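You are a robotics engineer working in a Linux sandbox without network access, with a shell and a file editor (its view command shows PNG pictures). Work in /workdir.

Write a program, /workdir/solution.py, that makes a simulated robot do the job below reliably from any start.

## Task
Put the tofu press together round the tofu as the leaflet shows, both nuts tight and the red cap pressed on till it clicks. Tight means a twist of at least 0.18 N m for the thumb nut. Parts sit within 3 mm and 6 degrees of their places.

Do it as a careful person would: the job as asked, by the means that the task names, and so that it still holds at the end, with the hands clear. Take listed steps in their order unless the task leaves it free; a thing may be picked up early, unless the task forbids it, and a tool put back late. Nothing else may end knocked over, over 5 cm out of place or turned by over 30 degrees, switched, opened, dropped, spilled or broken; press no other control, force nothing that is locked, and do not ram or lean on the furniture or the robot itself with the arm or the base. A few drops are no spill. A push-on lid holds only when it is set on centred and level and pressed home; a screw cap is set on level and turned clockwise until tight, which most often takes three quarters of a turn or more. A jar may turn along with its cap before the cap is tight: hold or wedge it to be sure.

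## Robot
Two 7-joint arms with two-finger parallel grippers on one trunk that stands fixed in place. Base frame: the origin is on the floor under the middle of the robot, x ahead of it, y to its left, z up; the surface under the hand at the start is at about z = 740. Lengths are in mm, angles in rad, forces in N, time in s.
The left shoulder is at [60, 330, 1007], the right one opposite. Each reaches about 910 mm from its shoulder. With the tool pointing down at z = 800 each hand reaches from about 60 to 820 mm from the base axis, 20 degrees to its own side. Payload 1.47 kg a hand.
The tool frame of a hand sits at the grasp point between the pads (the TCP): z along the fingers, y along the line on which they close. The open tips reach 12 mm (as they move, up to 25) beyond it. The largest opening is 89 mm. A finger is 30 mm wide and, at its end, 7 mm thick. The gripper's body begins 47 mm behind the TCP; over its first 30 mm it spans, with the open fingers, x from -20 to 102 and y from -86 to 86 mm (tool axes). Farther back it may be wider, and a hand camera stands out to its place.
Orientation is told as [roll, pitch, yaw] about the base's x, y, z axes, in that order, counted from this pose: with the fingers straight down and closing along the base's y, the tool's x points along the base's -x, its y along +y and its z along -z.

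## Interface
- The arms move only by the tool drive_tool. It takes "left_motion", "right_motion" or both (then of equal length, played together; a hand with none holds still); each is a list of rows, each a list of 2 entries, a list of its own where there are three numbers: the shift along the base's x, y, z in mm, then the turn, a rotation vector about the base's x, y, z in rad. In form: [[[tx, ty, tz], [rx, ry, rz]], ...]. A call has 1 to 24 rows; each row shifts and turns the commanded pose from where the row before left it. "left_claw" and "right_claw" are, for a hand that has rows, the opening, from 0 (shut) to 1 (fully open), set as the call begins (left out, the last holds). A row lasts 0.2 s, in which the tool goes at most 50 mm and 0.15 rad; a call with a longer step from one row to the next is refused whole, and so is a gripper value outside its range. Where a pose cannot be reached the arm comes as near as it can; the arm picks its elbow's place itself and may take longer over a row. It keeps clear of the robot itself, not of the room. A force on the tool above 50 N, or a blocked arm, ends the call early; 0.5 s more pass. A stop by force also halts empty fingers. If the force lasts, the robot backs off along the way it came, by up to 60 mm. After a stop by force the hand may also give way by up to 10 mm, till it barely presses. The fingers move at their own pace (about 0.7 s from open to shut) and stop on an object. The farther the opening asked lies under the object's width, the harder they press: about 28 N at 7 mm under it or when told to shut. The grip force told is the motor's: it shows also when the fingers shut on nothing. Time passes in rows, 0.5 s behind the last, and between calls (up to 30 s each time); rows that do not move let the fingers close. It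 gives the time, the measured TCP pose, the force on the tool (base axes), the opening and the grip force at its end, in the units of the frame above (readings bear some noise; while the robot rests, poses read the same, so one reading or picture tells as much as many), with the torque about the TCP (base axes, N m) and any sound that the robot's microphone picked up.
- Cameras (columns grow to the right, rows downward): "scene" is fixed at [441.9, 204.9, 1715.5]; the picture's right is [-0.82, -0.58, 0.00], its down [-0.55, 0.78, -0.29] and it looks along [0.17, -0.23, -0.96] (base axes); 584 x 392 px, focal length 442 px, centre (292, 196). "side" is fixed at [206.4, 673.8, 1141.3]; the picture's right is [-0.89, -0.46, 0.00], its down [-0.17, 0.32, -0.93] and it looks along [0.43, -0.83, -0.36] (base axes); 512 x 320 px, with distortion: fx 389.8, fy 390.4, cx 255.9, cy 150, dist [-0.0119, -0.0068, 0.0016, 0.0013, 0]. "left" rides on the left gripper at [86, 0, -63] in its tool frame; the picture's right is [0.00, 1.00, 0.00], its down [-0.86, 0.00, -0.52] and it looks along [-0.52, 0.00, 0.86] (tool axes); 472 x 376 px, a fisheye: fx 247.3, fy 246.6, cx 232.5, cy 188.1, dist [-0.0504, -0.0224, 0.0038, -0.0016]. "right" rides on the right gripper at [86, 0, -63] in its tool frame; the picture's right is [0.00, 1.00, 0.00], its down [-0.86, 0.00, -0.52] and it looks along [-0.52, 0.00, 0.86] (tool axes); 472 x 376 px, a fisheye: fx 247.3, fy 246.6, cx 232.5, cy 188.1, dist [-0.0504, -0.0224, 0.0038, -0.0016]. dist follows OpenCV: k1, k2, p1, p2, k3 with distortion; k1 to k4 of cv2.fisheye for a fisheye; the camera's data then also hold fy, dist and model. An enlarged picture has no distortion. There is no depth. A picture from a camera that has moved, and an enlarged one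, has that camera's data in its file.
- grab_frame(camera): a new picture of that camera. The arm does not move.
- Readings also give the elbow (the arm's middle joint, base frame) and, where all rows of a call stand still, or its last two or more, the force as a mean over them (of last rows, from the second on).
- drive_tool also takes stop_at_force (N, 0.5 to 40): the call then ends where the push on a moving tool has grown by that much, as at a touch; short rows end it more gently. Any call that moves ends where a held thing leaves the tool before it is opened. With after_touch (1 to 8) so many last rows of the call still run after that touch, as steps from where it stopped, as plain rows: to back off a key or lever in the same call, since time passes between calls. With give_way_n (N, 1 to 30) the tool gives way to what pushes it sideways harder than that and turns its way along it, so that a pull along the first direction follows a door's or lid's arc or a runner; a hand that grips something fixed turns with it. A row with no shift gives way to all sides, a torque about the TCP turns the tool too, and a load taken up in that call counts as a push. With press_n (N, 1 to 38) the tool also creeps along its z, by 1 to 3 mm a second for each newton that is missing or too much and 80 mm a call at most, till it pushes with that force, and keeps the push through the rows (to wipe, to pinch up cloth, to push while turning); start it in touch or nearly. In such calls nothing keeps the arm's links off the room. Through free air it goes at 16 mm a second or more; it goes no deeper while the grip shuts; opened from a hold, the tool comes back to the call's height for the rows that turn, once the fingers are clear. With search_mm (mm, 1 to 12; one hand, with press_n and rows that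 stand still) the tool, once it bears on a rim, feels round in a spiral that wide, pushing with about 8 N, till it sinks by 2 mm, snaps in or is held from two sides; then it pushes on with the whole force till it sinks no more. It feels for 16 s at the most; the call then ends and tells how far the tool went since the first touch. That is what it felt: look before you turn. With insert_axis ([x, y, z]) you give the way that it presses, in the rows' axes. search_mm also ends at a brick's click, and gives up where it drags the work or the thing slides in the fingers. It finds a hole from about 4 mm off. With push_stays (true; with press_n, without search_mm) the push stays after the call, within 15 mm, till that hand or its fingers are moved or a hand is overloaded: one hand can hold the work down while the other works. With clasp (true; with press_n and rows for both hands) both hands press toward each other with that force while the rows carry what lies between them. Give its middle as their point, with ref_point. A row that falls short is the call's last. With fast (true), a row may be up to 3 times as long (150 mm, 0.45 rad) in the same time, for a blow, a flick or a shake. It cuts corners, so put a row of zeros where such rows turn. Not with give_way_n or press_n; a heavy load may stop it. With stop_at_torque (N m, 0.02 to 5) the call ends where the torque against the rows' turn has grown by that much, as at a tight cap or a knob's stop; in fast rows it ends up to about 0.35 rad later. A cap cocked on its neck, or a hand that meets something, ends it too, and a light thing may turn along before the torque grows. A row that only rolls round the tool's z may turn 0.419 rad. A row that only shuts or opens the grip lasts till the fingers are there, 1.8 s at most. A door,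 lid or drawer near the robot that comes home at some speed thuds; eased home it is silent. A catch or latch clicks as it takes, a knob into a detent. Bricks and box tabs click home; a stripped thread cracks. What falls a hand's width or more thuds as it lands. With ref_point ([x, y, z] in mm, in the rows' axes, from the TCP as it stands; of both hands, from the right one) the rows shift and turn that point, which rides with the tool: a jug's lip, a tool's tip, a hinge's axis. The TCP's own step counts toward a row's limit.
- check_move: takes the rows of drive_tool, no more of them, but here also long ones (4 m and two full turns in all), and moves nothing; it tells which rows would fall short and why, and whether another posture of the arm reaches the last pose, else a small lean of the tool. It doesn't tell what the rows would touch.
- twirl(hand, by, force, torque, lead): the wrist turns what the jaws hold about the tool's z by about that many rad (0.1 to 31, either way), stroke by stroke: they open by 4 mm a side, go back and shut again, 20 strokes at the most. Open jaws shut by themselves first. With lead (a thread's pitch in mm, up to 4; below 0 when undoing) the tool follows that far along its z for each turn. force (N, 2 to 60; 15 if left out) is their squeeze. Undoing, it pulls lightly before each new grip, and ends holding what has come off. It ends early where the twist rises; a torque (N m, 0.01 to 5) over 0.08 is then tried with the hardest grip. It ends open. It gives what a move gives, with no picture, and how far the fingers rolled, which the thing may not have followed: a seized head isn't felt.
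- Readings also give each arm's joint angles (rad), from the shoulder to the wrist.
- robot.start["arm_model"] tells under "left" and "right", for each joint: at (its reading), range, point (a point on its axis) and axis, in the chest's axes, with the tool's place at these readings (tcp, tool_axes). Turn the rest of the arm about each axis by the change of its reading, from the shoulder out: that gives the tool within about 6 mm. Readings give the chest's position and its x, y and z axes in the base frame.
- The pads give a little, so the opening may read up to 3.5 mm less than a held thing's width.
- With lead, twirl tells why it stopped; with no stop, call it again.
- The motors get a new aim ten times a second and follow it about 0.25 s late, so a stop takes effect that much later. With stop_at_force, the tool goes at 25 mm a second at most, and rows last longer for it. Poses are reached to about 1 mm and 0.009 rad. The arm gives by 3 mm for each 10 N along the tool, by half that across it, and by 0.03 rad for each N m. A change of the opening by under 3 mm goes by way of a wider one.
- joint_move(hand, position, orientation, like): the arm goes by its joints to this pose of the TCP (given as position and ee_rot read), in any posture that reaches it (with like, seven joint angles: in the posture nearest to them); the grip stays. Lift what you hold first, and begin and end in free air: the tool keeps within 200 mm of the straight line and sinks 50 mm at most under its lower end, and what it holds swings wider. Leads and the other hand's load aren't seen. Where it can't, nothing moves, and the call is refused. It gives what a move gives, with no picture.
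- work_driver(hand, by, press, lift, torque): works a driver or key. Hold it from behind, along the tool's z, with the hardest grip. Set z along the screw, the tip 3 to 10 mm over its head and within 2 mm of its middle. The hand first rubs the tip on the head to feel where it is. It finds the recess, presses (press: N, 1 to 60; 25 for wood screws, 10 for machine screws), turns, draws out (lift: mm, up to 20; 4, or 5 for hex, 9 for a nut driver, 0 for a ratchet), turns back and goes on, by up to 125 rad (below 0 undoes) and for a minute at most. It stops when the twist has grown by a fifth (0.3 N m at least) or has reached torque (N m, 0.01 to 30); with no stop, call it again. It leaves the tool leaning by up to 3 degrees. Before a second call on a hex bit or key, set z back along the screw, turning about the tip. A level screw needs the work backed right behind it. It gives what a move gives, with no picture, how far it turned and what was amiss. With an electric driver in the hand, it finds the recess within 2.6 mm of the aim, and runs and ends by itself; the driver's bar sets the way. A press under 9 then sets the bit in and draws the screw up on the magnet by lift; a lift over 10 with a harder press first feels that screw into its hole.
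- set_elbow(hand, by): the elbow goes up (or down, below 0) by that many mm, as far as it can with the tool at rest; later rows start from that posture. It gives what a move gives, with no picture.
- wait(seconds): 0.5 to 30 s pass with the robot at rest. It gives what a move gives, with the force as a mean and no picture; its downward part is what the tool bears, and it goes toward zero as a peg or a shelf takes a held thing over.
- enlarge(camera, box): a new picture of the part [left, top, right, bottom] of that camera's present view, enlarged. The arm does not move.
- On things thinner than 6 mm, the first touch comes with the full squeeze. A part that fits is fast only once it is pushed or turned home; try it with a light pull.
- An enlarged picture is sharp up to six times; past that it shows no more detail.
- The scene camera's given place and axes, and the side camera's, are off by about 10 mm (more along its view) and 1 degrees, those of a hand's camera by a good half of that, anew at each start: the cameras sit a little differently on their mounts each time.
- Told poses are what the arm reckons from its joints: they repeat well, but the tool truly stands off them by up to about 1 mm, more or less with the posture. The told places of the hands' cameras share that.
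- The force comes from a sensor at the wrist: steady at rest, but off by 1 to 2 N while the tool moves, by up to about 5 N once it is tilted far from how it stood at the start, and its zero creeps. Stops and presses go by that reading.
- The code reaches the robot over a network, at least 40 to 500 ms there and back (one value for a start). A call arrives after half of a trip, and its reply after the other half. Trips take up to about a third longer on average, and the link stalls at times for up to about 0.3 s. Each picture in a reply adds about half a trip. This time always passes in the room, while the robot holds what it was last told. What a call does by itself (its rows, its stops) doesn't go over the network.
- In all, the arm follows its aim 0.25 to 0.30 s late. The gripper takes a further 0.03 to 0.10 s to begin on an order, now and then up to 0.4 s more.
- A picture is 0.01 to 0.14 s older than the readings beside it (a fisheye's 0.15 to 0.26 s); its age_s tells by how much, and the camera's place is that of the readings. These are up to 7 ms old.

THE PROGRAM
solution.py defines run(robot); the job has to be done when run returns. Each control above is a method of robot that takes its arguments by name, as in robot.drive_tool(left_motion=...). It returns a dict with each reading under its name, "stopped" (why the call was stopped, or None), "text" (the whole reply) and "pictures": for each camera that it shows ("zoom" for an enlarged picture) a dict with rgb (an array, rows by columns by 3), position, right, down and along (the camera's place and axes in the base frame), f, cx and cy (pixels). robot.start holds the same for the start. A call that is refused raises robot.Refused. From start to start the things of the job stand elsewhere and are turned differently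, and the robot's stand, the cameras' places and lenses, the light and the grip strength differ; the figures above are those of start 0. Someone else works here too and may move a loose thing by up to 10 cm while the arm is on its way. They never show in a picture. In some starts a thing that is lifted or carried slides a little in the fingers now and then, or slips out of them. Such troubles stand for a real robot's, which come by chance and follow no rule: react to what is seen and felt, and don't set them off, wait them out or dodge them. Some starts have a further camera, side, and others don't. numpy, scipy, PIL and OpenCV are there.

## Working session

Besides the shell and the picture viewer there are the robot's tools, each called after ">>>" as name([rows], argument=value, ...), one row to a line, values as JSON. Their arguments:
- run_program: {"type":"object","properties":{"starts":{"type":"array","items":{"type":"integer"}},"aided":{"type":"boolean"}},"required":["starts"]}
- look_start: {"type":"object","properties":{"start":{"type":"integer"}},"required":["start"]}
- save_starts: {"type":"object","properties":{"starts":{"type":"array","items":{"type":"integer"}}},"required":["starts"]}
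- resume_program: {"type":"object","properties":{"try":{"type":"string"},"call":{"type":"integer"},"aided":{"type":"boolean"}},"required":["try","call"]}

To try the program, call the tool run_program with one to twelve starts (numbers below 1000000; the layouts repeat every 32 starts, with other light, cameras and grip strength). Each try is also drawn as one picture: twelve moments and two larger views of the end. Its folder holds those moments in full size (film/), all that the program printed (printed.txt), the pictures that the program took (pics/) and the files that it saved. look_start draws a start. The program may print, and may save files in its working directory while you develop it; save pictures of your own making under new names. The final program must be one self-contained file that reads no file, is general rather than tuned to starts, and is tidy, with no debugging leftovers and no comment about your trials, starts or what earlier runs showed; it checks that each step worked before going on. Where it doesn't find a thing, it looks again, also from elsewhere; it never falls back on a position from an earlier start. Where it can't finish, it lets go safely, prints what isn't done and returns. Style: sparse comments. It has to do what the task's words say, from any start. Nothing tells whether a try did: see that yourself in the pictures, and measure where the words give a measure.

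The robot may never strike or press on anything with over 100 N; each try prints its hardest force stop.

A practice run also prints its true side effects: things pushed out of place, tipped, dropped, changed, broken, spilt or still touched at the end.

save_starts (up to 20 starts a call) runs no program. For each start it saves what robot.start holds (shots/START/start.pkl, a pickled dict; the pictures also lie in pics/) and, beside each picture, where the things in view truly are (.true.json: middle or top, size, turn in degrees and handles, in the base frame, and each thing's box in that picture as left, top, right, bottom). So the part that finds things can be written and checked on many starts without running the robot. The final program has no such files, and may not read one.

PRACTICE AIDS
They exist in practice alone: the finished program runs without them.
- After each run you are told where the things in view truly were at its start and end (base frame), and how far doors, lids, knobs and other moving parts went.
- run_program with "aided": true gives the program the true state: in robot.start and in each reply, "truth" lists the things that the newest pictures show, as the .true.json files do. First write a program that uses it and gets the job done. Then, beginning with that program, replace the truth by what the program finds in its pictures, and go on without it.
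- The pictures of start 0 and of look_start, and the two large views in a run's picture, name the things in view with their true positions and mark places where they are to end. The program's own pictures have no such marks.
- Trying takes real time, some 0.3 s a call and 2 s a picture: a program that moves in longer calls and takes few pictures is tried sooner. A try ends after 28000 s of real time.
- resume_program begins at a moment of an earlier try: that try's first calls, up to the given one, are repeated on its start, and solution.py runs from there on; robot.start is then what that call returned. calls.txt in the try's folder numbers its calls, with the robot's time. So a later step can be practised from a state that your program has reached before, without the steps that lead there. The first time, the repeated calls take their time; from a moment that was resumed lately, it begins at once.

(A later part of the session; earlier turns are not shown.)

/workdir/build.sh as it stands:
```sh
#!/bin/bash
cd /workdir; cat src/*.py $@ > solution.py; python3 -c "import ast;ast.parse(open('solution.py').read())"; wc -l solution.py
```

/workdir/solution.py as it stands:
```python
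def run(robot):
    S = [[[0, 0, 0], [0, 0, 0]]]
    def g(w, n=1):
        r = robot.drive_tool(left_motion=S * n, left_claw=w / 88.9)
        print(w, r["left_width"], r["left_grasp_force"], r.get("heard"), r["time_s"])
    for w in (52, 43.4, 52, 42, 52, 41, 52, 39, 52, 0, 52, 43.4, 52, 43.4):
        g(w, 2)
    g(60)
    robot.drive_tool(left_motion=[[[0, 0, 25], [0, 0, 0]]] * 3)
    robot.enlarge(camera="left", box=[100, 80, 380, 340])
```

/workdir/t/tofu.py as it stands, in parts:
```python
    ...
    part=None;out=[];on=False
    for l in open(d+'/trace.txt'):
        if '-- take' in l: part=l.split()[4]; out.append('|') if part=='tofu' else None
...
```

>>> resume_program(try="027_start96", call=123, aided=true)

```text
start 96: the program ran to its end; ended at 230 s after 17 calls; force stops 0; side effects: none; picture: runs/028_start96/film.png
truly, at the start (base frame, mm): press base middle [645.0, -30.0, 807.0], turned -90.0 degrees; drain grid middle [537.0, 242.0, 748.0], turned 60.0 degrees; firm tofu block middle [707.0, 241.0, 762.0], turned -91.0 degrees; tofu mould middle [608.0, -365.0, 769.0], turned 25.0 degrees; press plate middle [678.0, -241.0, 757.0], turned 13.0 degrees; cross bar middle [792.0, 43.0, 748.0], turned 86.0 degrees; thumb nut middle [503.0, 26.0, 749.0], turned -142.0 degrees; thumb nut middle [799.0, -270.0, 749.0], turned -136.0 degrees; spout cap middle [557.0, -185.0, 750.0], turned -173.0 degrees
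truly, at the end (base frame, mm): press base middle [645.0, -30.0, 807.0], turned -90.0 degrees; drain grid middle [654.0, -30.0, 772.0], turned 90.0 degrees; firm tofu block middle [706.0, 241.0, 762.0], turned -91.0 degrees; tofu mould middle [608.0, -365.0, 769.0], turned 25.0 degrees; press plate middle [678.0, -241.0, 757.0], turned 13.0 degrees; cross bar middle [792.0, 43.0, 748.0], turned 86.0 degrees; thumb nut middle [503.0, 26.0, 749.0], turned -142.0 degrees; thumb nut middle [799.0, -270.0, 749.0], turned -136.0 degrees; spout cap middle [597.0, -80.0, 780.0], turned -131.0 degrees; tofu dish middle [707.0, 241.0, 745.0], turned -88.0 degrees; leaflet middle [949.0, 17.0, 873.0], turned -86.0 degrees; cereal bowl middle [975.0, 510.0, 774.0], turned -102.0 degrees
52 52.5 0.1 None 208.4
43.4 44.5 3.3 None 210.2
52 52.5 0.0 None 211.4
42 44.2 8.3 None 212.6
52 51.8 0.3 None 213.8
41 44.2 11.1 None 215.0
52 51.5 0.1 None 216.3
39 43.5 15.9 None 218.0
52 51.8 0.2 None 219.2
0 43.2 27.2 None 221.0
52 51.5 0.0 None 222.2
43.4 44.5 3.8 None 224.1
52 52.5 0.1 None 225.7
43.4 44.5 2.7 None 227.0
60 60.5 0.1 None 228.0
```

```bash
cd /workdir && ./build.sh t/debug.py; grep -H "MADE_OUT" runs/02[0-7]_*/trace.txt | sed 's/runs\///; s/\/trace.txt//' | cut -c1-200; cat t/ed.py
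```

```text
1873 solution.py
020_start1:[148 265s] MADE_OUT cap v042 [797.9, 102.6, 754.4] ((0, 90, 0), array([808.2, 103.8, 750. ]), 'err [-0.6 -2.4  0. ] -0.3 tilt 90/90')
020_start1:[206 363s] MADE_OUT cap v056 [407.6, -95.8, 754.4] ((0, 0, 0), array([408.1, -95.5, 740. ]), 'err [ 0.1 -0.5  0. ] -2.6 tilt 0/0')
020_start1:[366 656s] MADE_OUT plate v097 [568.2, -131.4, 760.1] ((0, 0, 0), array([ 568.4, -130.8,  740. ]), 'err [ 0.4 -0.8  0. ] -0.1 tilt 0/0')
020_start1:[422 758s] MADE_OUT plate v116 [477.6, -48.4, 760.0] ((0, 0, 0), array([478. , -48.3, 740. ]), 'err [-0.  -1.3  0. ] -0.0 tilt 0/0')
020_start10:[283 426s] MADE_OUT bar v075 [796.5, -33.7, 761.9] ((0, 0, 0), array([803.5, -23. , 739.6]), 'err [ 1.   1.1 -0.4] -0.4 tilt 4/0')
020_start14:[244 375s] MADE_OUT tofu v061 [642.6, -140.8, 792.2] ((0, 0, 0), array([ 642.7, -141. ,  779.3]), 'err [-0.3  0.  -0.7] -0.4 tilt 0/0')
020_start14:[513 810s] MADE_OUT nut v128 [500.2, 286.4, 756.7] ((0, 0, 0), array([500.2, 286.4, 740. ]), 'err [1.2 0.4 0. ] 0.8 tilt 0/0')
020_start45:[411 635s] MADE_OUT nut v097 [744.9, 282.6, 757.1] ((0, 0, 0), array([745. , 282.6, 740. ]), 'err [ 0.  -0.4  0. ] -0.9 tilt 0/0')
020_start47:[170 258s] MADE_OUT tofu v054 [506.9, -86.8, 792.5] ((0, 0, 0), array([506.8, -86.5, 779.2]), 'err [-0.2  1.5 -0.8] 1.2 tilt 0/0')
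020_start47:[203 315s] MADE_OUT tofu v070 [506.8, -86.8, 792.5] ((0, 0, 0), array([506.9, -86.6, 779.3]), 'err [-0.1  1.4 -0.7] 1.0 tilt 0/0')
020_start47:[274 428s] MADE_OUT tofu v091 [565.5, 31.9, 769.2] ((0, 0, 0), array([565.8,  32.4, 740. ]), 'err [ 1.8 -0.6  0. ] -0.3 tilt 0/0')
020_start47:[433 659s] MADE_OUT bar v131 [851.1, 70.1, 765.1] ((0, 0, 0), array([860.5,  59.7, 740. ]), 'err [ 1.5 -1.3  0. ] -0.4 tilt 0/0')
020_start47:[545 820s] MADE_OUT bar v151 [657.6, 0.9, 759.2] ((0, 0, 0), array([656.4,   0.4, 740. ]), 'err [ 1.4 -1.6  0. ] 0.2 tilt 0/0')
020_start6:[212 397s] MADE_OUT mould v063 [835.4, -365.7, 778.6] ((0, 0, 0), array([ 823.8, -358.9,  740. ]), 'err [1.8 3.1 0. ] 0.2 tilt 0/0')
021_start34:[130 227s] MADE_OUT grid v046 [506.6, 44.6, 763.0] ((0, 0, 0), array([506.9,  44.9, 740. ]), 'err [-0.1 -0.1  0. ] -0.2 tilt 0/0')
021_start34:[266 451s] MADE_OUT plate v090 [519.1, -81.9, 760.0] ((0, 0, 0), array([519.2, -82. , 740. ]), 'err [ 0.2 -0.   0. ] -0.2 tilt 0/0')
021_start36:[271 397s] MADE_OUT plate v084 [637.9, -283.3, 760.6] ((0, 0, 0), array([ 638.1, -282.8,  740. ]), 'err [-0.9  0.2  0. ] -0.0 tilt 0/0')
021_start36:[350 515s] MADE_OUT bar v109 [477.0, 14.8, 758.5] ((0, 0, 0), array([476.2,  15.7, 740. ]), 'err [ 0.2 -0.3  0. ] 0.3 tilt 0/0')
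021_start36:[395 589s] MADE_OUT plate v124 [638.3, -63.7, 816.0] ((0, 0, 0), array([640. , -63.4, 815.3]), 'err [-1.  -0.4 -0.7] -0.4 tilt 0/0')
021_start36:[587 886s] MADE_OUT nut v168 [579.1, -7.8, 885.9] ((0, 0, 0), array([576.5,  -7.4, 874.1]), 'err [-0.5 -0.4  0.1] -1.2 tilt 0/0')
021_start37:[172 288s] MADE_OUT tofu v060 [605.5, 382.3, 769.4] ((0, 0, 0), array([606.1, 382.3, 740. ]), 'err [-0.9  0.3  0. ] -0.1 tilt 0/0')
021_start41:[339 572s] MADE_OUT mould v094 [431.7, -153.8, 775.3] ((0, 0, 0), array([ 426.6, -145.1,  740. ]), 'err [-0.4 -0.1  0. ] 0.3 tilt 0/0')
023_start65:[359 616s] MADE_OUT nut v099 [640.7, 4.4, 879.8] ((0, 0, 0), array([636.6,   6.4, 866.4]), 'err [-0.4 -0.6 -0.6] 0.2 tilt 0/0')
023_start65:[403 699s] MADE_OUT nut v112 [639.8, 4.1, 880.2] ((0, 0, 0), array([636.4,   6. , 866.6]), 'err [ 0.4 -1.  -0.4] -0.2 tilt 0/0')
023_start66:[124 216s] MADE_OUT grid v045 [561.1, 109.8, 762.6] ((0, 0, 0), array([560.8, 109.4, 740. ]), 'err [-0.2  0.4  0. ] 0.2 tilt 0/0')
023_start66:[324 530s] MADE_OUT plate v104 [563.2, 99.3, 767.7] False
023_start66:[343 564s] MADE_OUT plate v112 [686.3, 103.0, 779.3] False
023_start66:[365 600s] MADE_OUT plate v120 [687.3, 102.2, 780.1] False
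023_start66:[393 650s] MADE_OUT plate v131 [563.1, 99.8, 767.6] ((90, 0, 0), array([557.8, 100.9, 764.2]), 'err [-0.1  0.7 -1.4] 0.6 tilt 117/117')
023_start66:[446 742s] MADE_OUT plate v145 [559.2, -65.3, 764.5] ((90, 0, 0), array([563.5, -55.4, 763.6]), 'err [-0.6  0.2 -1.8] -0.4 tilt 116/117')
023_start66:[491 816s] MADE_OUT plate v159 [533.3, -88.7, 761.2] ((0, 0, 0), array([533.9, -88.9, 740. ]), 'err [-0.1  0.1  0. ] 0.2 tilt 0/0')
023_start66:[532 892s] MADE_OUT mould v174 [618.7, 129.7, 797.5] False
023_start66:[549 925s] MADE_OUT mould v182 [610.3, 118.8, 792.2] False
023_start66:[569 965s] MADE_OUT mould v191 [616.9, 139.5, 799.7] False
023_start66:[589 1003s] MADE_OUT mould v200 [614.4, 142.8, 801.0] False
023_start66:[610 1041s] MADE_OUT mould v209 [617.4, 130.2, 800.2] False
023_start66:[631 1081s] MADE_OUT mould v218 [610.0, 111.2, 800.6] False
023_start66:[667 1142s] MADE_OUT mould v233 [617.6, 128.1, 798.8] False
023_start66:[687 1182s] MADE_OUT mould v242 [614.2, 139.9, 801.7] False
023_start66:[707 1220s] MADE_OUT mould v251 [615.0, 143.4, 801.8] False
023_start66:[725 1254s] MADE_OUT mould v260 [617.0, 132.9, 798.6] False
023_start66:[745 1292s] MADE_OUT mould v269 [611.5, 111.5, 802.9] False
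023_start66:[781 1353s] MADE_OUT mould v284 [618.1, 129.4, 798.2] False
023_start66:[801 1393s] MADE_OUT mould v293 [615.2, 140.5, 801.8] False
023_start66:[821 1431s] MADE_OUT mould v302 [614.8, 142.4, 801.7] False
023_start66:[839 1465s] MADE_OUT mould v311 [617.6, 133.0, 798.6] False
023_start66:[858 1502s] MADE_OUT mould v320 [611.9, 114.5, 803.0] False
023_start66:[895 1567s] MADE_OUT mould v335 [618.3, 130.1, 797.7] False
023_start66:[915 1606s] MADE_OUT mould v344 [616.9, 139.0, 800.6] False
023_start66:[935 1644s] MADE_OUT mould v353 [615.4, 144.1, 801.4] False
023_start66:[955 1680s] MADE_OUT mould v362 [617.2, 131.8, 799.6] False
023_start66:[978 1722s] MADE_OUT mould v371 [610.9, 111.2, 802.2] False
023_start66:[1015 1786s] MADE_OUT mould v386 [618.6, 130.0, 797.3] False
023_start66:[1035 1826s] MADE_OUT mould v395 [615.1, 140.3, 801.1] False
023_start66:[1055 1864s] MADE_OUT mould v404 [614.8, 143.3, 801.2] False
023_start66:[1074 1900s] MADE_OUT mould v413 [617.5, 131.6, 799.2] False
023_start66:[1094 1938s] MADE_OUT mould v422 [610.5, 111.5, 801.3] False
023_start66:[1130 2001s] MADE_OUT mould v437 [618.4, 128.9, 798.0] False
023_start66:[1150 2040s] MADE_OUT mould v446 [615.9, 143.1, 801.4] False
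023_start66:[1170 2078s] MADE_OUT mould v455 [614.7, 143.1, 802.0] False
023_start66:[1188 2112s] MADE_OUT mould v464 [617.3, 131.4, 799.2] False
023_start66:[1208 2150s] MADE_OUT mould v473 [611.6, 110.5, 802.0] False
023_start66:[1245 2213s] MADE_OUT mould v488 [618.0, 130.0, 797.7] False
023_start66:[1265 2253s] MADE_OUT mould v497 [616.8, 139.1, 800.3] False
023_start66:[1285 2292s] MADE_OUT mould v506 [614.9, 142.3, 801.3] False
023_start66:[1304 2327s] MADE_OUT mould v515 [617.5, 131.0, 799.3] False
023_start66:[1323 2365s] MADE_OUT mould v524 [611.1, 114.7, 800.4] False
023_start66:[1361 2430s] MADE_OUT mould v539 [618.1, 130.5, 797.5] False
023_start66:[1381 2468s] MADE_OUT mould v548 [616.3, 141.6, 801.1] False
023_start66:[1401 2506s] MADE_OUT mould v557 [615.0, 142.3, 802.2] False
023_start66:[1419 2541s] MADE_OUT mould v566 [617.3, 131.6, 799.1] False
023_start66:[1439 2580s] MADE_OUT mould v575 [611.4, 111.0, 802.9] False
023_start66:[1475 2643s] MADE_OUT mould v590 [617.9, 127.1, 798.5] False
023_start66:[1495 2684s] MADE_OUT mould v599 [616.9, 139.6, 799.8] False
023_start66:[1515 2724s] MADE_OUT mould v608 [614.0, 142.5, 801.2] False
023_start66:[1534 2759s] MADE_OUT mould v617 [617.3, 129.8, 799.7] False
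023_start66:[1553 2796s] MADE_OUT mould v626 [610.5, 113.8, 799.9] False
023_start66:[1590 2860s] MADE_OUT mould v641 [617.8, 129.0, 797.8] False
023_start66:[1610 2899s] MADE_OUT mould v650 [615.5, 141.6, 801.9] False
023_start66:[1630 2936s] MADE_OUT mould v659 [614.9, 143.8, 801.7] False
023_start66:[1648 2970s] MADE_OUT mould v668 [617.7, 131.5, 798.7] False
023_start66:[1668 3008s] MADE_OUT mould v677 [611.1, 111.3, 801.9] False
023_start67:[269 425s] MADE_OUT nut v086 [895.1, -195.0, 758.4] ((0, 0, 0), array([ 900.5, -194.4,  740. ]), 'err [ 0.5 -1.4  0. ] -1.3 tilt 0/0')
023_start71:[187 313s] MADE_OUT mould v062 [594.3, -216.1, 776.8] ((0, 0, 0), array([ 588.8, -214.1,  740. ]), 'err [ 0.8 -0.1  0. ] -0.2 tilt 0/0')
023_start72:[128 234s] MADE_OUT grid v046 [600.7, 257.4, 763.2] ((0, 0, 0), array([600.2, 256.9, 740. ]), 'err [ 0.2 -0.1  0. ] -0.3 tilt 0/0')
023_start73:[282 460s] MADE_OUT bar v088 [832.5, -27.1, 764.8] ((0, 0, 0), array([846.4,   0.2, 740. ]), 'err [0.4 0.2 0. ] -0.3 tilt 0/0')
027_start66:[112 236s] MADE_OUT cap v042 [498.0, -157.8, 753.9] ((0, 90, 0), array([ 489.7, -152.5,  750. ]), 'err [-0.9 -0.1  0. ] -1.1 tilt 90/90')
027_start66:[158 313s] MADE_OUT cap v056 [497.5, -158.0, 754.2] ((0, 0, 0), array([ 497.4, -158.1,  740. ]), 'err [-0.6  0.9  0. ] 2.6 tilt 0/0')
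027_start68:[136 263s] MADE_OUT cap v049 [311.3, -389.9, 754.0] ((0, 90, 0), array([ 303.4, -397. ,  750. ]), 'err [-1.  -0.5  0. ] 2.5 tilt 90/90')
027_start68:[184 350s] MADE_OUT cap v063 [398.7, 93.8, 755.3] ((0, 0, 0), array([399.,  93., 740.]), 'err [-1.  0.  0.] -1.8 tilt 0/0')
027_start68:[418 768s] MADE_OUT nut v136 [659.8, -275.8, 755.6] ((0, 0, 0), array([ 658.9, -275.7,  740. ]), 'err [-0.1 -1.7  0. ] -0.2 tilt 0/0')
027_start74:[249 394s] MADE_OUT plate v075 [764.5, -284.6, 760.4] ((0, 0, 0), array([ 765.6, -284.9,  740. ]), 'err [-0.4 -0.9  0. ] 0.9 tilt 0/0')
027_start75:[210 384s] MADE_OUT plate v071 [388.9, -272.4, 760.8] ((0, 0, 0), array([ 388.9, -272.8,  740. ]), 'err [-0.1  0.2  0. ] -0.3 tilt 0/0')
027_start76:[155 241s] MADE_OUT tofu v055 [518.8, 171.7, 769.0] ((0, 0, 0), array([519.1, 171.3, 740. ]), 'err [0.1 0.3 0. ] 0.0 tilt 0/0')
027_start76:[209 338s] MADE_OUT tofu v072 [516.3, 172.0, 769.2] ((0, 0, 0), array([516.8, 171.3, 740. ]), 'err [0.8 0.3 0. ] -0.7 tilt 0/0')
027_start77:[189 384s] MADE_OUT tofu v059 [566.1, 96.9, 769.3] ((0, 0, 0), array([566.8,  96.3, 740. ]), 'err [-0.2 -0.7  0. ] 0.1 tilt 0/0')
027_start97:[97 149s] MADE_OUT cap v037 [745.5, -26.9, 754.9] ((0, 0, 0), array([746. , -27.4, 740. ]), 'err [-2.   0.6  0. ] 2.2 tilt 0/0')
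027_start98:[152 270s] MADE_OUT tofu v052 [622.9, 410.0, 772.1] ((0, 0, 0), array([625. , 407.8, 745.5]), 'err [-0.7 -0.9 -0.6] 0.0 tilt 7/7')
def sub(f,a,b,n=1):
    p='/workdir/'+f;s=open(p).read()
    assert s.count(a)>=1,(f,a)
    assert n!=1 or s.count(a)==1,(f,a,s.count(a))
    open(p,'w').write(s.replace(a,b))
def between(f,a,b,new):
    p='/workdir/'+f;s=open(p).read();i=s.index(a);j=s.index(b,i+len(a)) if b else len(s)
    open(p,'w').write(s[:i]+new+s[j:])
```

View /workdir/runs/027_start68/film.png

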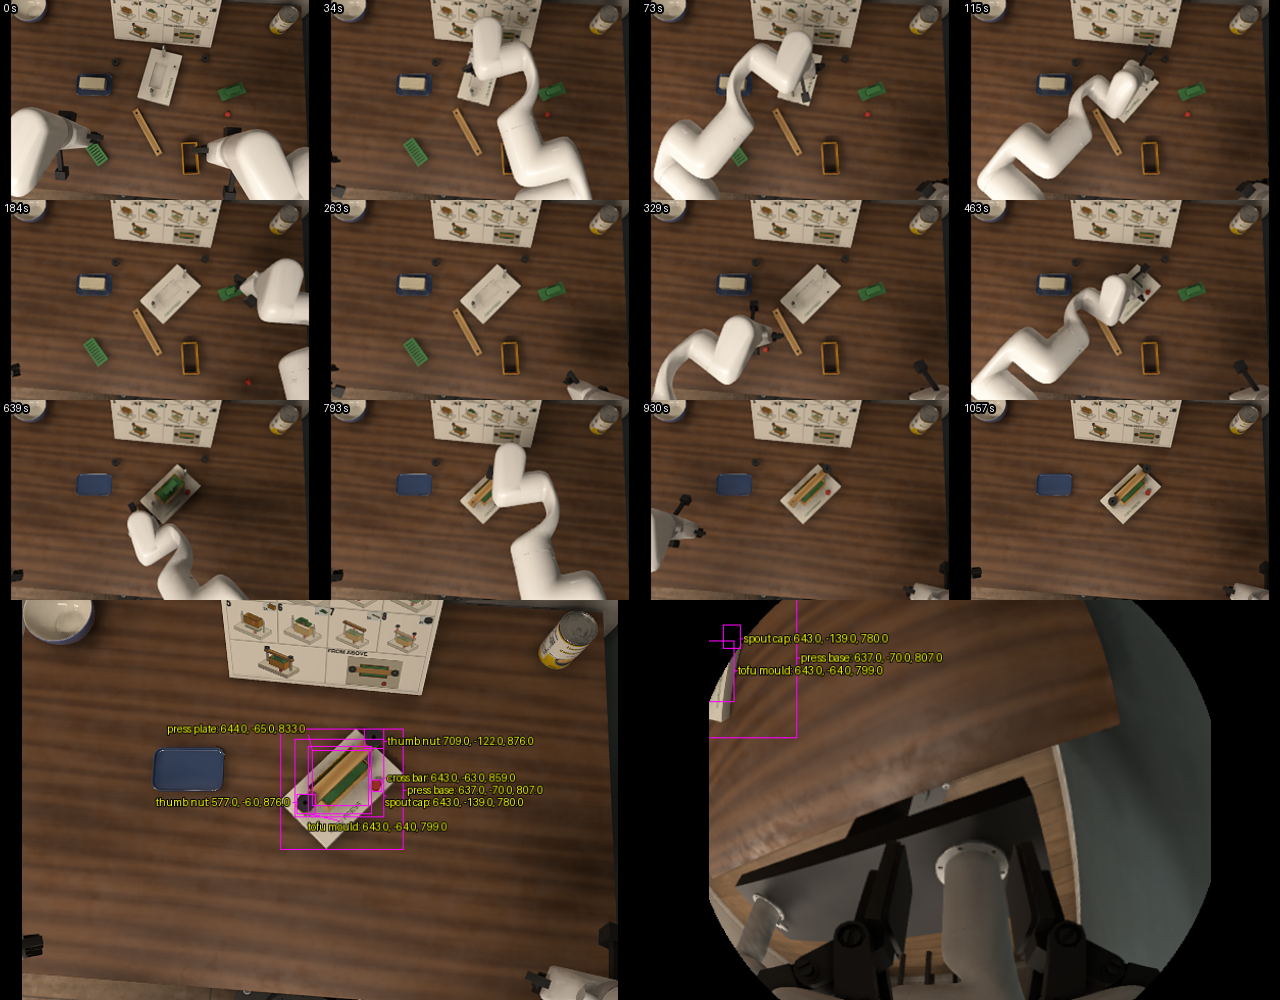

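```bash
cd /workdir && awk 'length > 120 {print FILENAME": "FNR": "length}' src/*.py; ls runs/027_start68 | grep -v "^v"; du -sh runs; df -h /workdir | tail -1
```

```text
src/c_vision.py: 126: 123
src/d_arm.py: 208: 121
src/e_table.py: 74: 121
src/e_table.py: 221: 126
src/f_plan.py: 51: 123
src/f_plan.py: 54: 124
src/f_plan.py: 141: 121
src/f_plan.py: 150: 131
src/f_plan.py: 152: 124
src/f_plan.py: 226: 123
calls.txt
film
film.png
pics
printed.txt
solution.py
trace.txt
8.2G	runs
/dev/vda        252G  9.7G   72G  12% /
```

```bash
cd /workdir && for s in 68 66; do grep -n -B22 -A5 "SETBACK the cap" runs/027_start$s/trace.txt | cut -c1-230; echo; done; grep -n -B8 -A3 "SETBACK the nut" runs/027_start68/trace.txt | cut -c1-230
```

```text
119-[71 127s]   . l 7 [-62.3  81.6  74. ]  [300.7, 399.5, 1007.6] F [-0.3, -0.3, -0.4] M 0.0 w 35.6 0.0 j7 0.48 el [ 0.05 -0.84 -0.24  2.58 -0.18  1.39] 
120-[72 127s] look scene v026
121-[73 127s] look scene v027
122-[73 127s]    fit base 0.95 [637.  -71.1 743.2] -40.3 [0.1 0.3] d [0.  1.1 3.2] err [-0.9 -1.8  3.7] 0.7 tilt 0/0
123-[73 127s] == mount cap real 228 cpu 15
124-[73 127s] -- check_stack real 230 cpu 17
125-[73 127s] -- take cap real 230 cpu 17
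126-[74 127s] chose right tilt 0 cost 0.00 open 38 
127-[75 144s]   . r 10 [217.1  73.1 -81.7]  [516.2, -327.8, 924.1] F [-0.1, -0.2, 0.3] M -0.01 w 88.8 0.1 j7 2.039 el [ 0.06  0.01 -0.06  2.16  0.    0.97] 
128-[76 146s]   . r 6 [ 54.4  18.6 -77.1]  [569.9, -309.7, 847.6] F [-0.1, -0.1, 0.1] M -0.01 w 88.8 0.1 j7 1.983 el [ 0.08  0.28 -0.04  2.05  0.02  0.81] 
129-[77 147s]   . r 1 [0. 0. 0.] {'right_claw': 38.0} [569.9, -309.7, 847.7] F [-0.3, -0.1, 0.4] M -0.01 w 38.0 0.0 j7 1.983 el [ 0.08  0.28 -0.04  2.05  0.02  0.81] 
130-[78 147s] look right v028
131-[78 147s]    fit cap 0.93 [ 569.  -306.9  740. ] -0.6 [-0.  0.] d [-1.6  2.3 -0. ] err [ 0.  -0.9 -0. ] 1.5 tilt 0/0
132-[78 147s]    fit plate 0.81 [ 668.8 -324.6  739.9] 113.0 [-0.  0.] d [-2.4  3.1 -0.1] err [-0.2 -0.6 -0.1] -1.0 tilt 0/0
133-[79 147s] chose right tilt 0 cost 0.00 open 38 
134-[80 158s]   . r 4 [ -0.9   2.8 -53.8] {'stop_at_force': 8} [569.1, -306.7, 793.5] F [-0.1, 0.0, 0.4] M -0.01 w 38.0 0.1 j7 1.993 el [ 0.09  0.39 -0.04  2.08  0.01  0.68] 
135-[81 159s]   . r 2 [-0.  -0.1 -1.8]  [569.2, -306.8, 792.9] F [-0.3, 0.0, 0.4] M -0.01 w 38.0 0.2 j7 1.981 el [ 0.08  0.39 -0.04  2.08  0.03  0.67] 
136-[82 159s] look right v029
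137-[82 159s]    fit cap 0.97 [ 569.4 -306.8  739.8] 1.2 [-0. -0.] d [ 0.4  0.1 -0.1] err [ 0.4 -0.8 -0.2] -2.3 tilt 0/0
138-[83 162s]   . r 8 [  0.2  -0.  -23.1] {'stop_at_force': 4} [569.6, -306.8, 768.9] F [-0.1, 0.1, 0.5] M 0.0 w 38.0 0.0 j7 1.977 el [ 0.08  0.44 -0.04  2.08  0.03  0.62] 
139-[84 163s]   . r 1 [0. 0. 0.] {'right_claw': 8.0} [569.7, -306.8, 769.0] F [-0.2, 0.0, 0.4] M 0.0 w 19.5 28.0 j7 1.977 el [ 0.08  0.44 -0.04  2.08  0.03  0.62] 
140-[85 165s]   . r 6 [ 0.  0. 25.] {'stop_at_force': 8} [569.8, -306.8, 794.4] F [-0.2, 0.0, 0.2] M -0.02 w 19.5 0.1 j7 1.979 el [ 0.09  0.38 -0.04  2.08  0.03  0.68] 
141:[85 165s] !! SETBACK the cap has slipped out of the right hand
142-[85 165s] -- clear_hands real 302 cpu 35
143-[86 170s]   . r 15 [-245.4  -84.7  212.7]  [325.1, -391.6, 1006.7] F [-0.4, 0.0, 0.1] M 0.0 w 19.5 28.0 j7 2.1 el [-0.06 -0.73 -0.13  2.54 -0.09  1.33] 
144-[87 172s]   . r 4 [-25.2  -8.4   0.4]  [299.4, -400.4, 1007.8] F [-0.2, -0.1, 0.4] M -0.01 w 19.5 28.4 j7 2.091 el [-0.09 -0.82 -0.14  2.58 -0.1   1.38] 
145-[88 172s] look scene v030
146-[88 172s]    moved spout cap [ 300. -400.  989.] 98.0 0

97-[60 121s]    moved spout cap [ 446. -164.  750.] -99.0 0
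98-[60 121s]    fit cap 0.27 [ 367.9 -112.4  740. ] 2.6 [0. 0.] d [-4.8 -2.5 -0. ] err [-78.1  51.6  -0. ] 0.3 tilt 0/0
99-[60 121s]    fit cap 0.90 [ 446.1 -162.2  740. ] -8.9 [-0. -0.] d [ 0.4 -0.4 -0. ] err [ 0.1  1.8 -0. ] 0.1 tilt 0/0
100-[61 121s] chose left tilt 0 cost 0.00 open 38 
101-[62 140s]   . l 12 [ 73.3 -52.7  54.6]  [446.0, -162.9, 846.3] F [0.4, -0.1, 0.2] M 0.0 w 37.6 0.1 j7 0.148 el [ 0.83  0.65  0.1   1.48 -0.06  1.02] 
102-[63 140s] look left v023
103-[63 140s]    fit cap 0.99 [ 445.5 -163.2  740. ] 4.2 [ 0. -0.] d [-0.6 -0.9 -0. ] err [-0.5  0.8 -0. ] 2.0 tilt 0/0
104-[64 140s] chose left tilt 0 cost 0.00 open 38 
105-[65 156s]   . l 4 [ -0.5  -0.3 -52.3] {'stop_at_force': 8} [445.7, -163.0, 794.0] F [0.4, 0.1, 0.3] M -0.01 w 37.6 0.1 j7 0.154 el [ 0.83  0.73  0.09  1.51 -0.07  0.91] 
106-[66 157s]   . l 2 [-0.1 -0.1 -2. ]  [445.8, -163.0, 792.0] F [0.6, 0.3, 0.1] M 0.0 w 37.6 0.1 j7 0.168 el [ 0.84  0.73  0.09  1.52 -0.08  0.9 ] 
107-[67 157s] look left v024
108-[67 157s]    fit cap 0.99 [ 445.3 -163.   739.9] 1.5 [0. 0.] d [-0.2  0.2 -0. ] err [-0.7  1.  -0.1] -0.7 tilt 0/0
109-[68 159s]   . l 8 [ -0.5  -0.  -22.1] {'stop_at_force': 4} [444.3, -163.0, 769.5] F [0.5, 0.1, 0.3] M -0.01 w 37.6 0.1 j7 0.173 el [ 0.84  0.76  0.09  1.53 -0.08  0.85] 
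110-[69 161s]   . l 1 [0. 0. 0.] {'left_claw': 8.0} [444.3, -163.0, 769.5] F [0.6, 0.1, 0.4] M -0.01 w 20.1 21.8 j7 0.173 el [ 0.84  0.76  0.09  1.53 -0.08  0.85] 
111-[70 163s]   . l 6 [ 0.  0. 25.] {'stop_at_force': 8} [444.3, -164.0, 795.3] F [0.3, 0.1, 0.1] M -0.01 w 20.1 22.2 j7 0.171 el [ 0.84  0.72  0.09  1.52 -0.08  0.9 ] 
112-[71 163s] look left v025
113-[71 163s]    moved spout cap [ 446. -165.  776.] -99.0 0
114-[71 163s]    fit cap 0.75 [ 444.9 -164.4  765.4] -0.3 [-0. -0.] d [ 0.   0.  -0.4] err [-1.1  0.6 -0.6] -2.5 tilt 0/0
115-[71 163s]    fit cap 0.95 [ 444.3 -163.5  765.3] -0.1 [ 3.5 -3.6] d [-0.6  0.9 -0.5] err [-1.1  0.8 -0.7] -2.4 tilt 5/0
116-[72 163s] look scene v026
117-[72 163s] -- insert left real 322 cpu 73
118-[73 167s]   . l 8 [144.9 118.3  40. ]  [589.0, -49.8, 828.4] F [0.8, 0.6, 0.9] M -0.01 w 7.6 0.0 j7 0.435 el [ 0.71  0.7  -0.1   1.47  0.04  0.89] stopped in row 8 (left hand): the held thing 
119:[73 167s] !! SETBACK the cap has slipped out of the left hand
120-[73 167s] -- clear_hands real 326 cpu 73
121-[74 170s]   . l 12 [-153.   238.1   96.6]  [435.1, 187.4, 923.9] F [0.3, -0.3, 0.2] M -0.01 w 7.6 0.1 j7 0.714 el [ 0.6  -0.21 -0.23  2.4  -0.07  0.9 ] 
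122-[75 172s]   . l 5 [-84.1 133.2   1.1]  [350.8, 320.9, 925.6] F [0.1, -0.8, 0.0] M 0.01 w 7.6 0.0 j7 0.789 el [ 0.38 -0.64 -0.33  2.7  -0.23  1.04] 
123-[76 174s]   . l 3 [-33.8  52.6  81.3]  [317.5, 373.6, 1006.7] F [0.6, -0.2, 0.3] M -0.01 w 7.6 0.1 j7 0.761 el [ 0.29 -0.83 -0.34  2.56 -0.24  1.38] 
124-[77 175s]   . l set_elbow [0. 0. 0.] {'by': 200} [317.5, 373.1, 1006.5] F [0.6, 0.0, 0.2] M -0.01 w 7.6 0.0 j7 0.702 el [ 0.19 -0.81 -0.27  2.56 -0.19  1.37]  left hand out of reach, approached as far as the arm can: row 1

566-[388 713s]   . r 1 [0. 0. 0.] {'right_claw': 19.4} [532.2, -159.3, 771.0] F [0.1, 0.1, 0.4] M 0.01 w 31.7 27.7 j7 0.393 el [ 0.68  0.44 -0.34  2.11  0.24  0.63] 
567-[389 715s]   . r 6 [ 0.  0. 25.] {'stop_at_force': 8} [532.1, -159.8, 796.4] F [-0.2, 0.1, 0.0] M 0.01 w 31.7 27.6 j7 0.415 el [ 0.69  0.38 -0.35  2.1   0.21  0.69] 
568-[390 715s] look right v124
569-[390 715s]    moved thumb nut [ 532. -159.  774.] 101.0 0
570-[390 715s]    fit nut 1.00 [ 531.8 -159.8  765.1] 34.1 [0. 0.] d [-0.  -0.1 -0.3] err [-0.2 -0.8  0.1] 0.6 tilt 0/0
571-[391 715s] look scene v125
572-[391 715s] -- insert right real 1255 cpu 116
573-[392 721s]   . r 24 [ 190.5 -100.7    0. ]  [700.5, -264.8, 795.8] F [0.0, 0.2, -0.1] M 0.02 w 19.5 0.1 j7 -1.698 el [ 0.09  0.79  0.02  1.4  -0.02  0.97] stopped in row 23 (right hand): the held thin
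574:[392 721s] !! SETBACK the nut has slipped out of the right hand
575-[392 721s] -- clear_hands real 1266 cpu 116
576-[393 725s]   . r 16 [-343.4 -115.9  129.2]  [356.8, -381.4, 925.5] F [-0.3, -0.1, -0.1] M 0.01 w 19.5 0.2 j7 -1.6 el [-0.08 -0.55 -0.08  2.67 -0.05  1.02] 
577-[394 727s]   . r 6 [-56.9 -18.6  81.6]  [299.6, -400.1, 1007.1] F [-0.1, 0.1, 0.0] M 0.0 w 19.5 0.1 j7 -1.606 el [-0.13 -0.82 -0.12  2.58 -0.09  1.38] 
```

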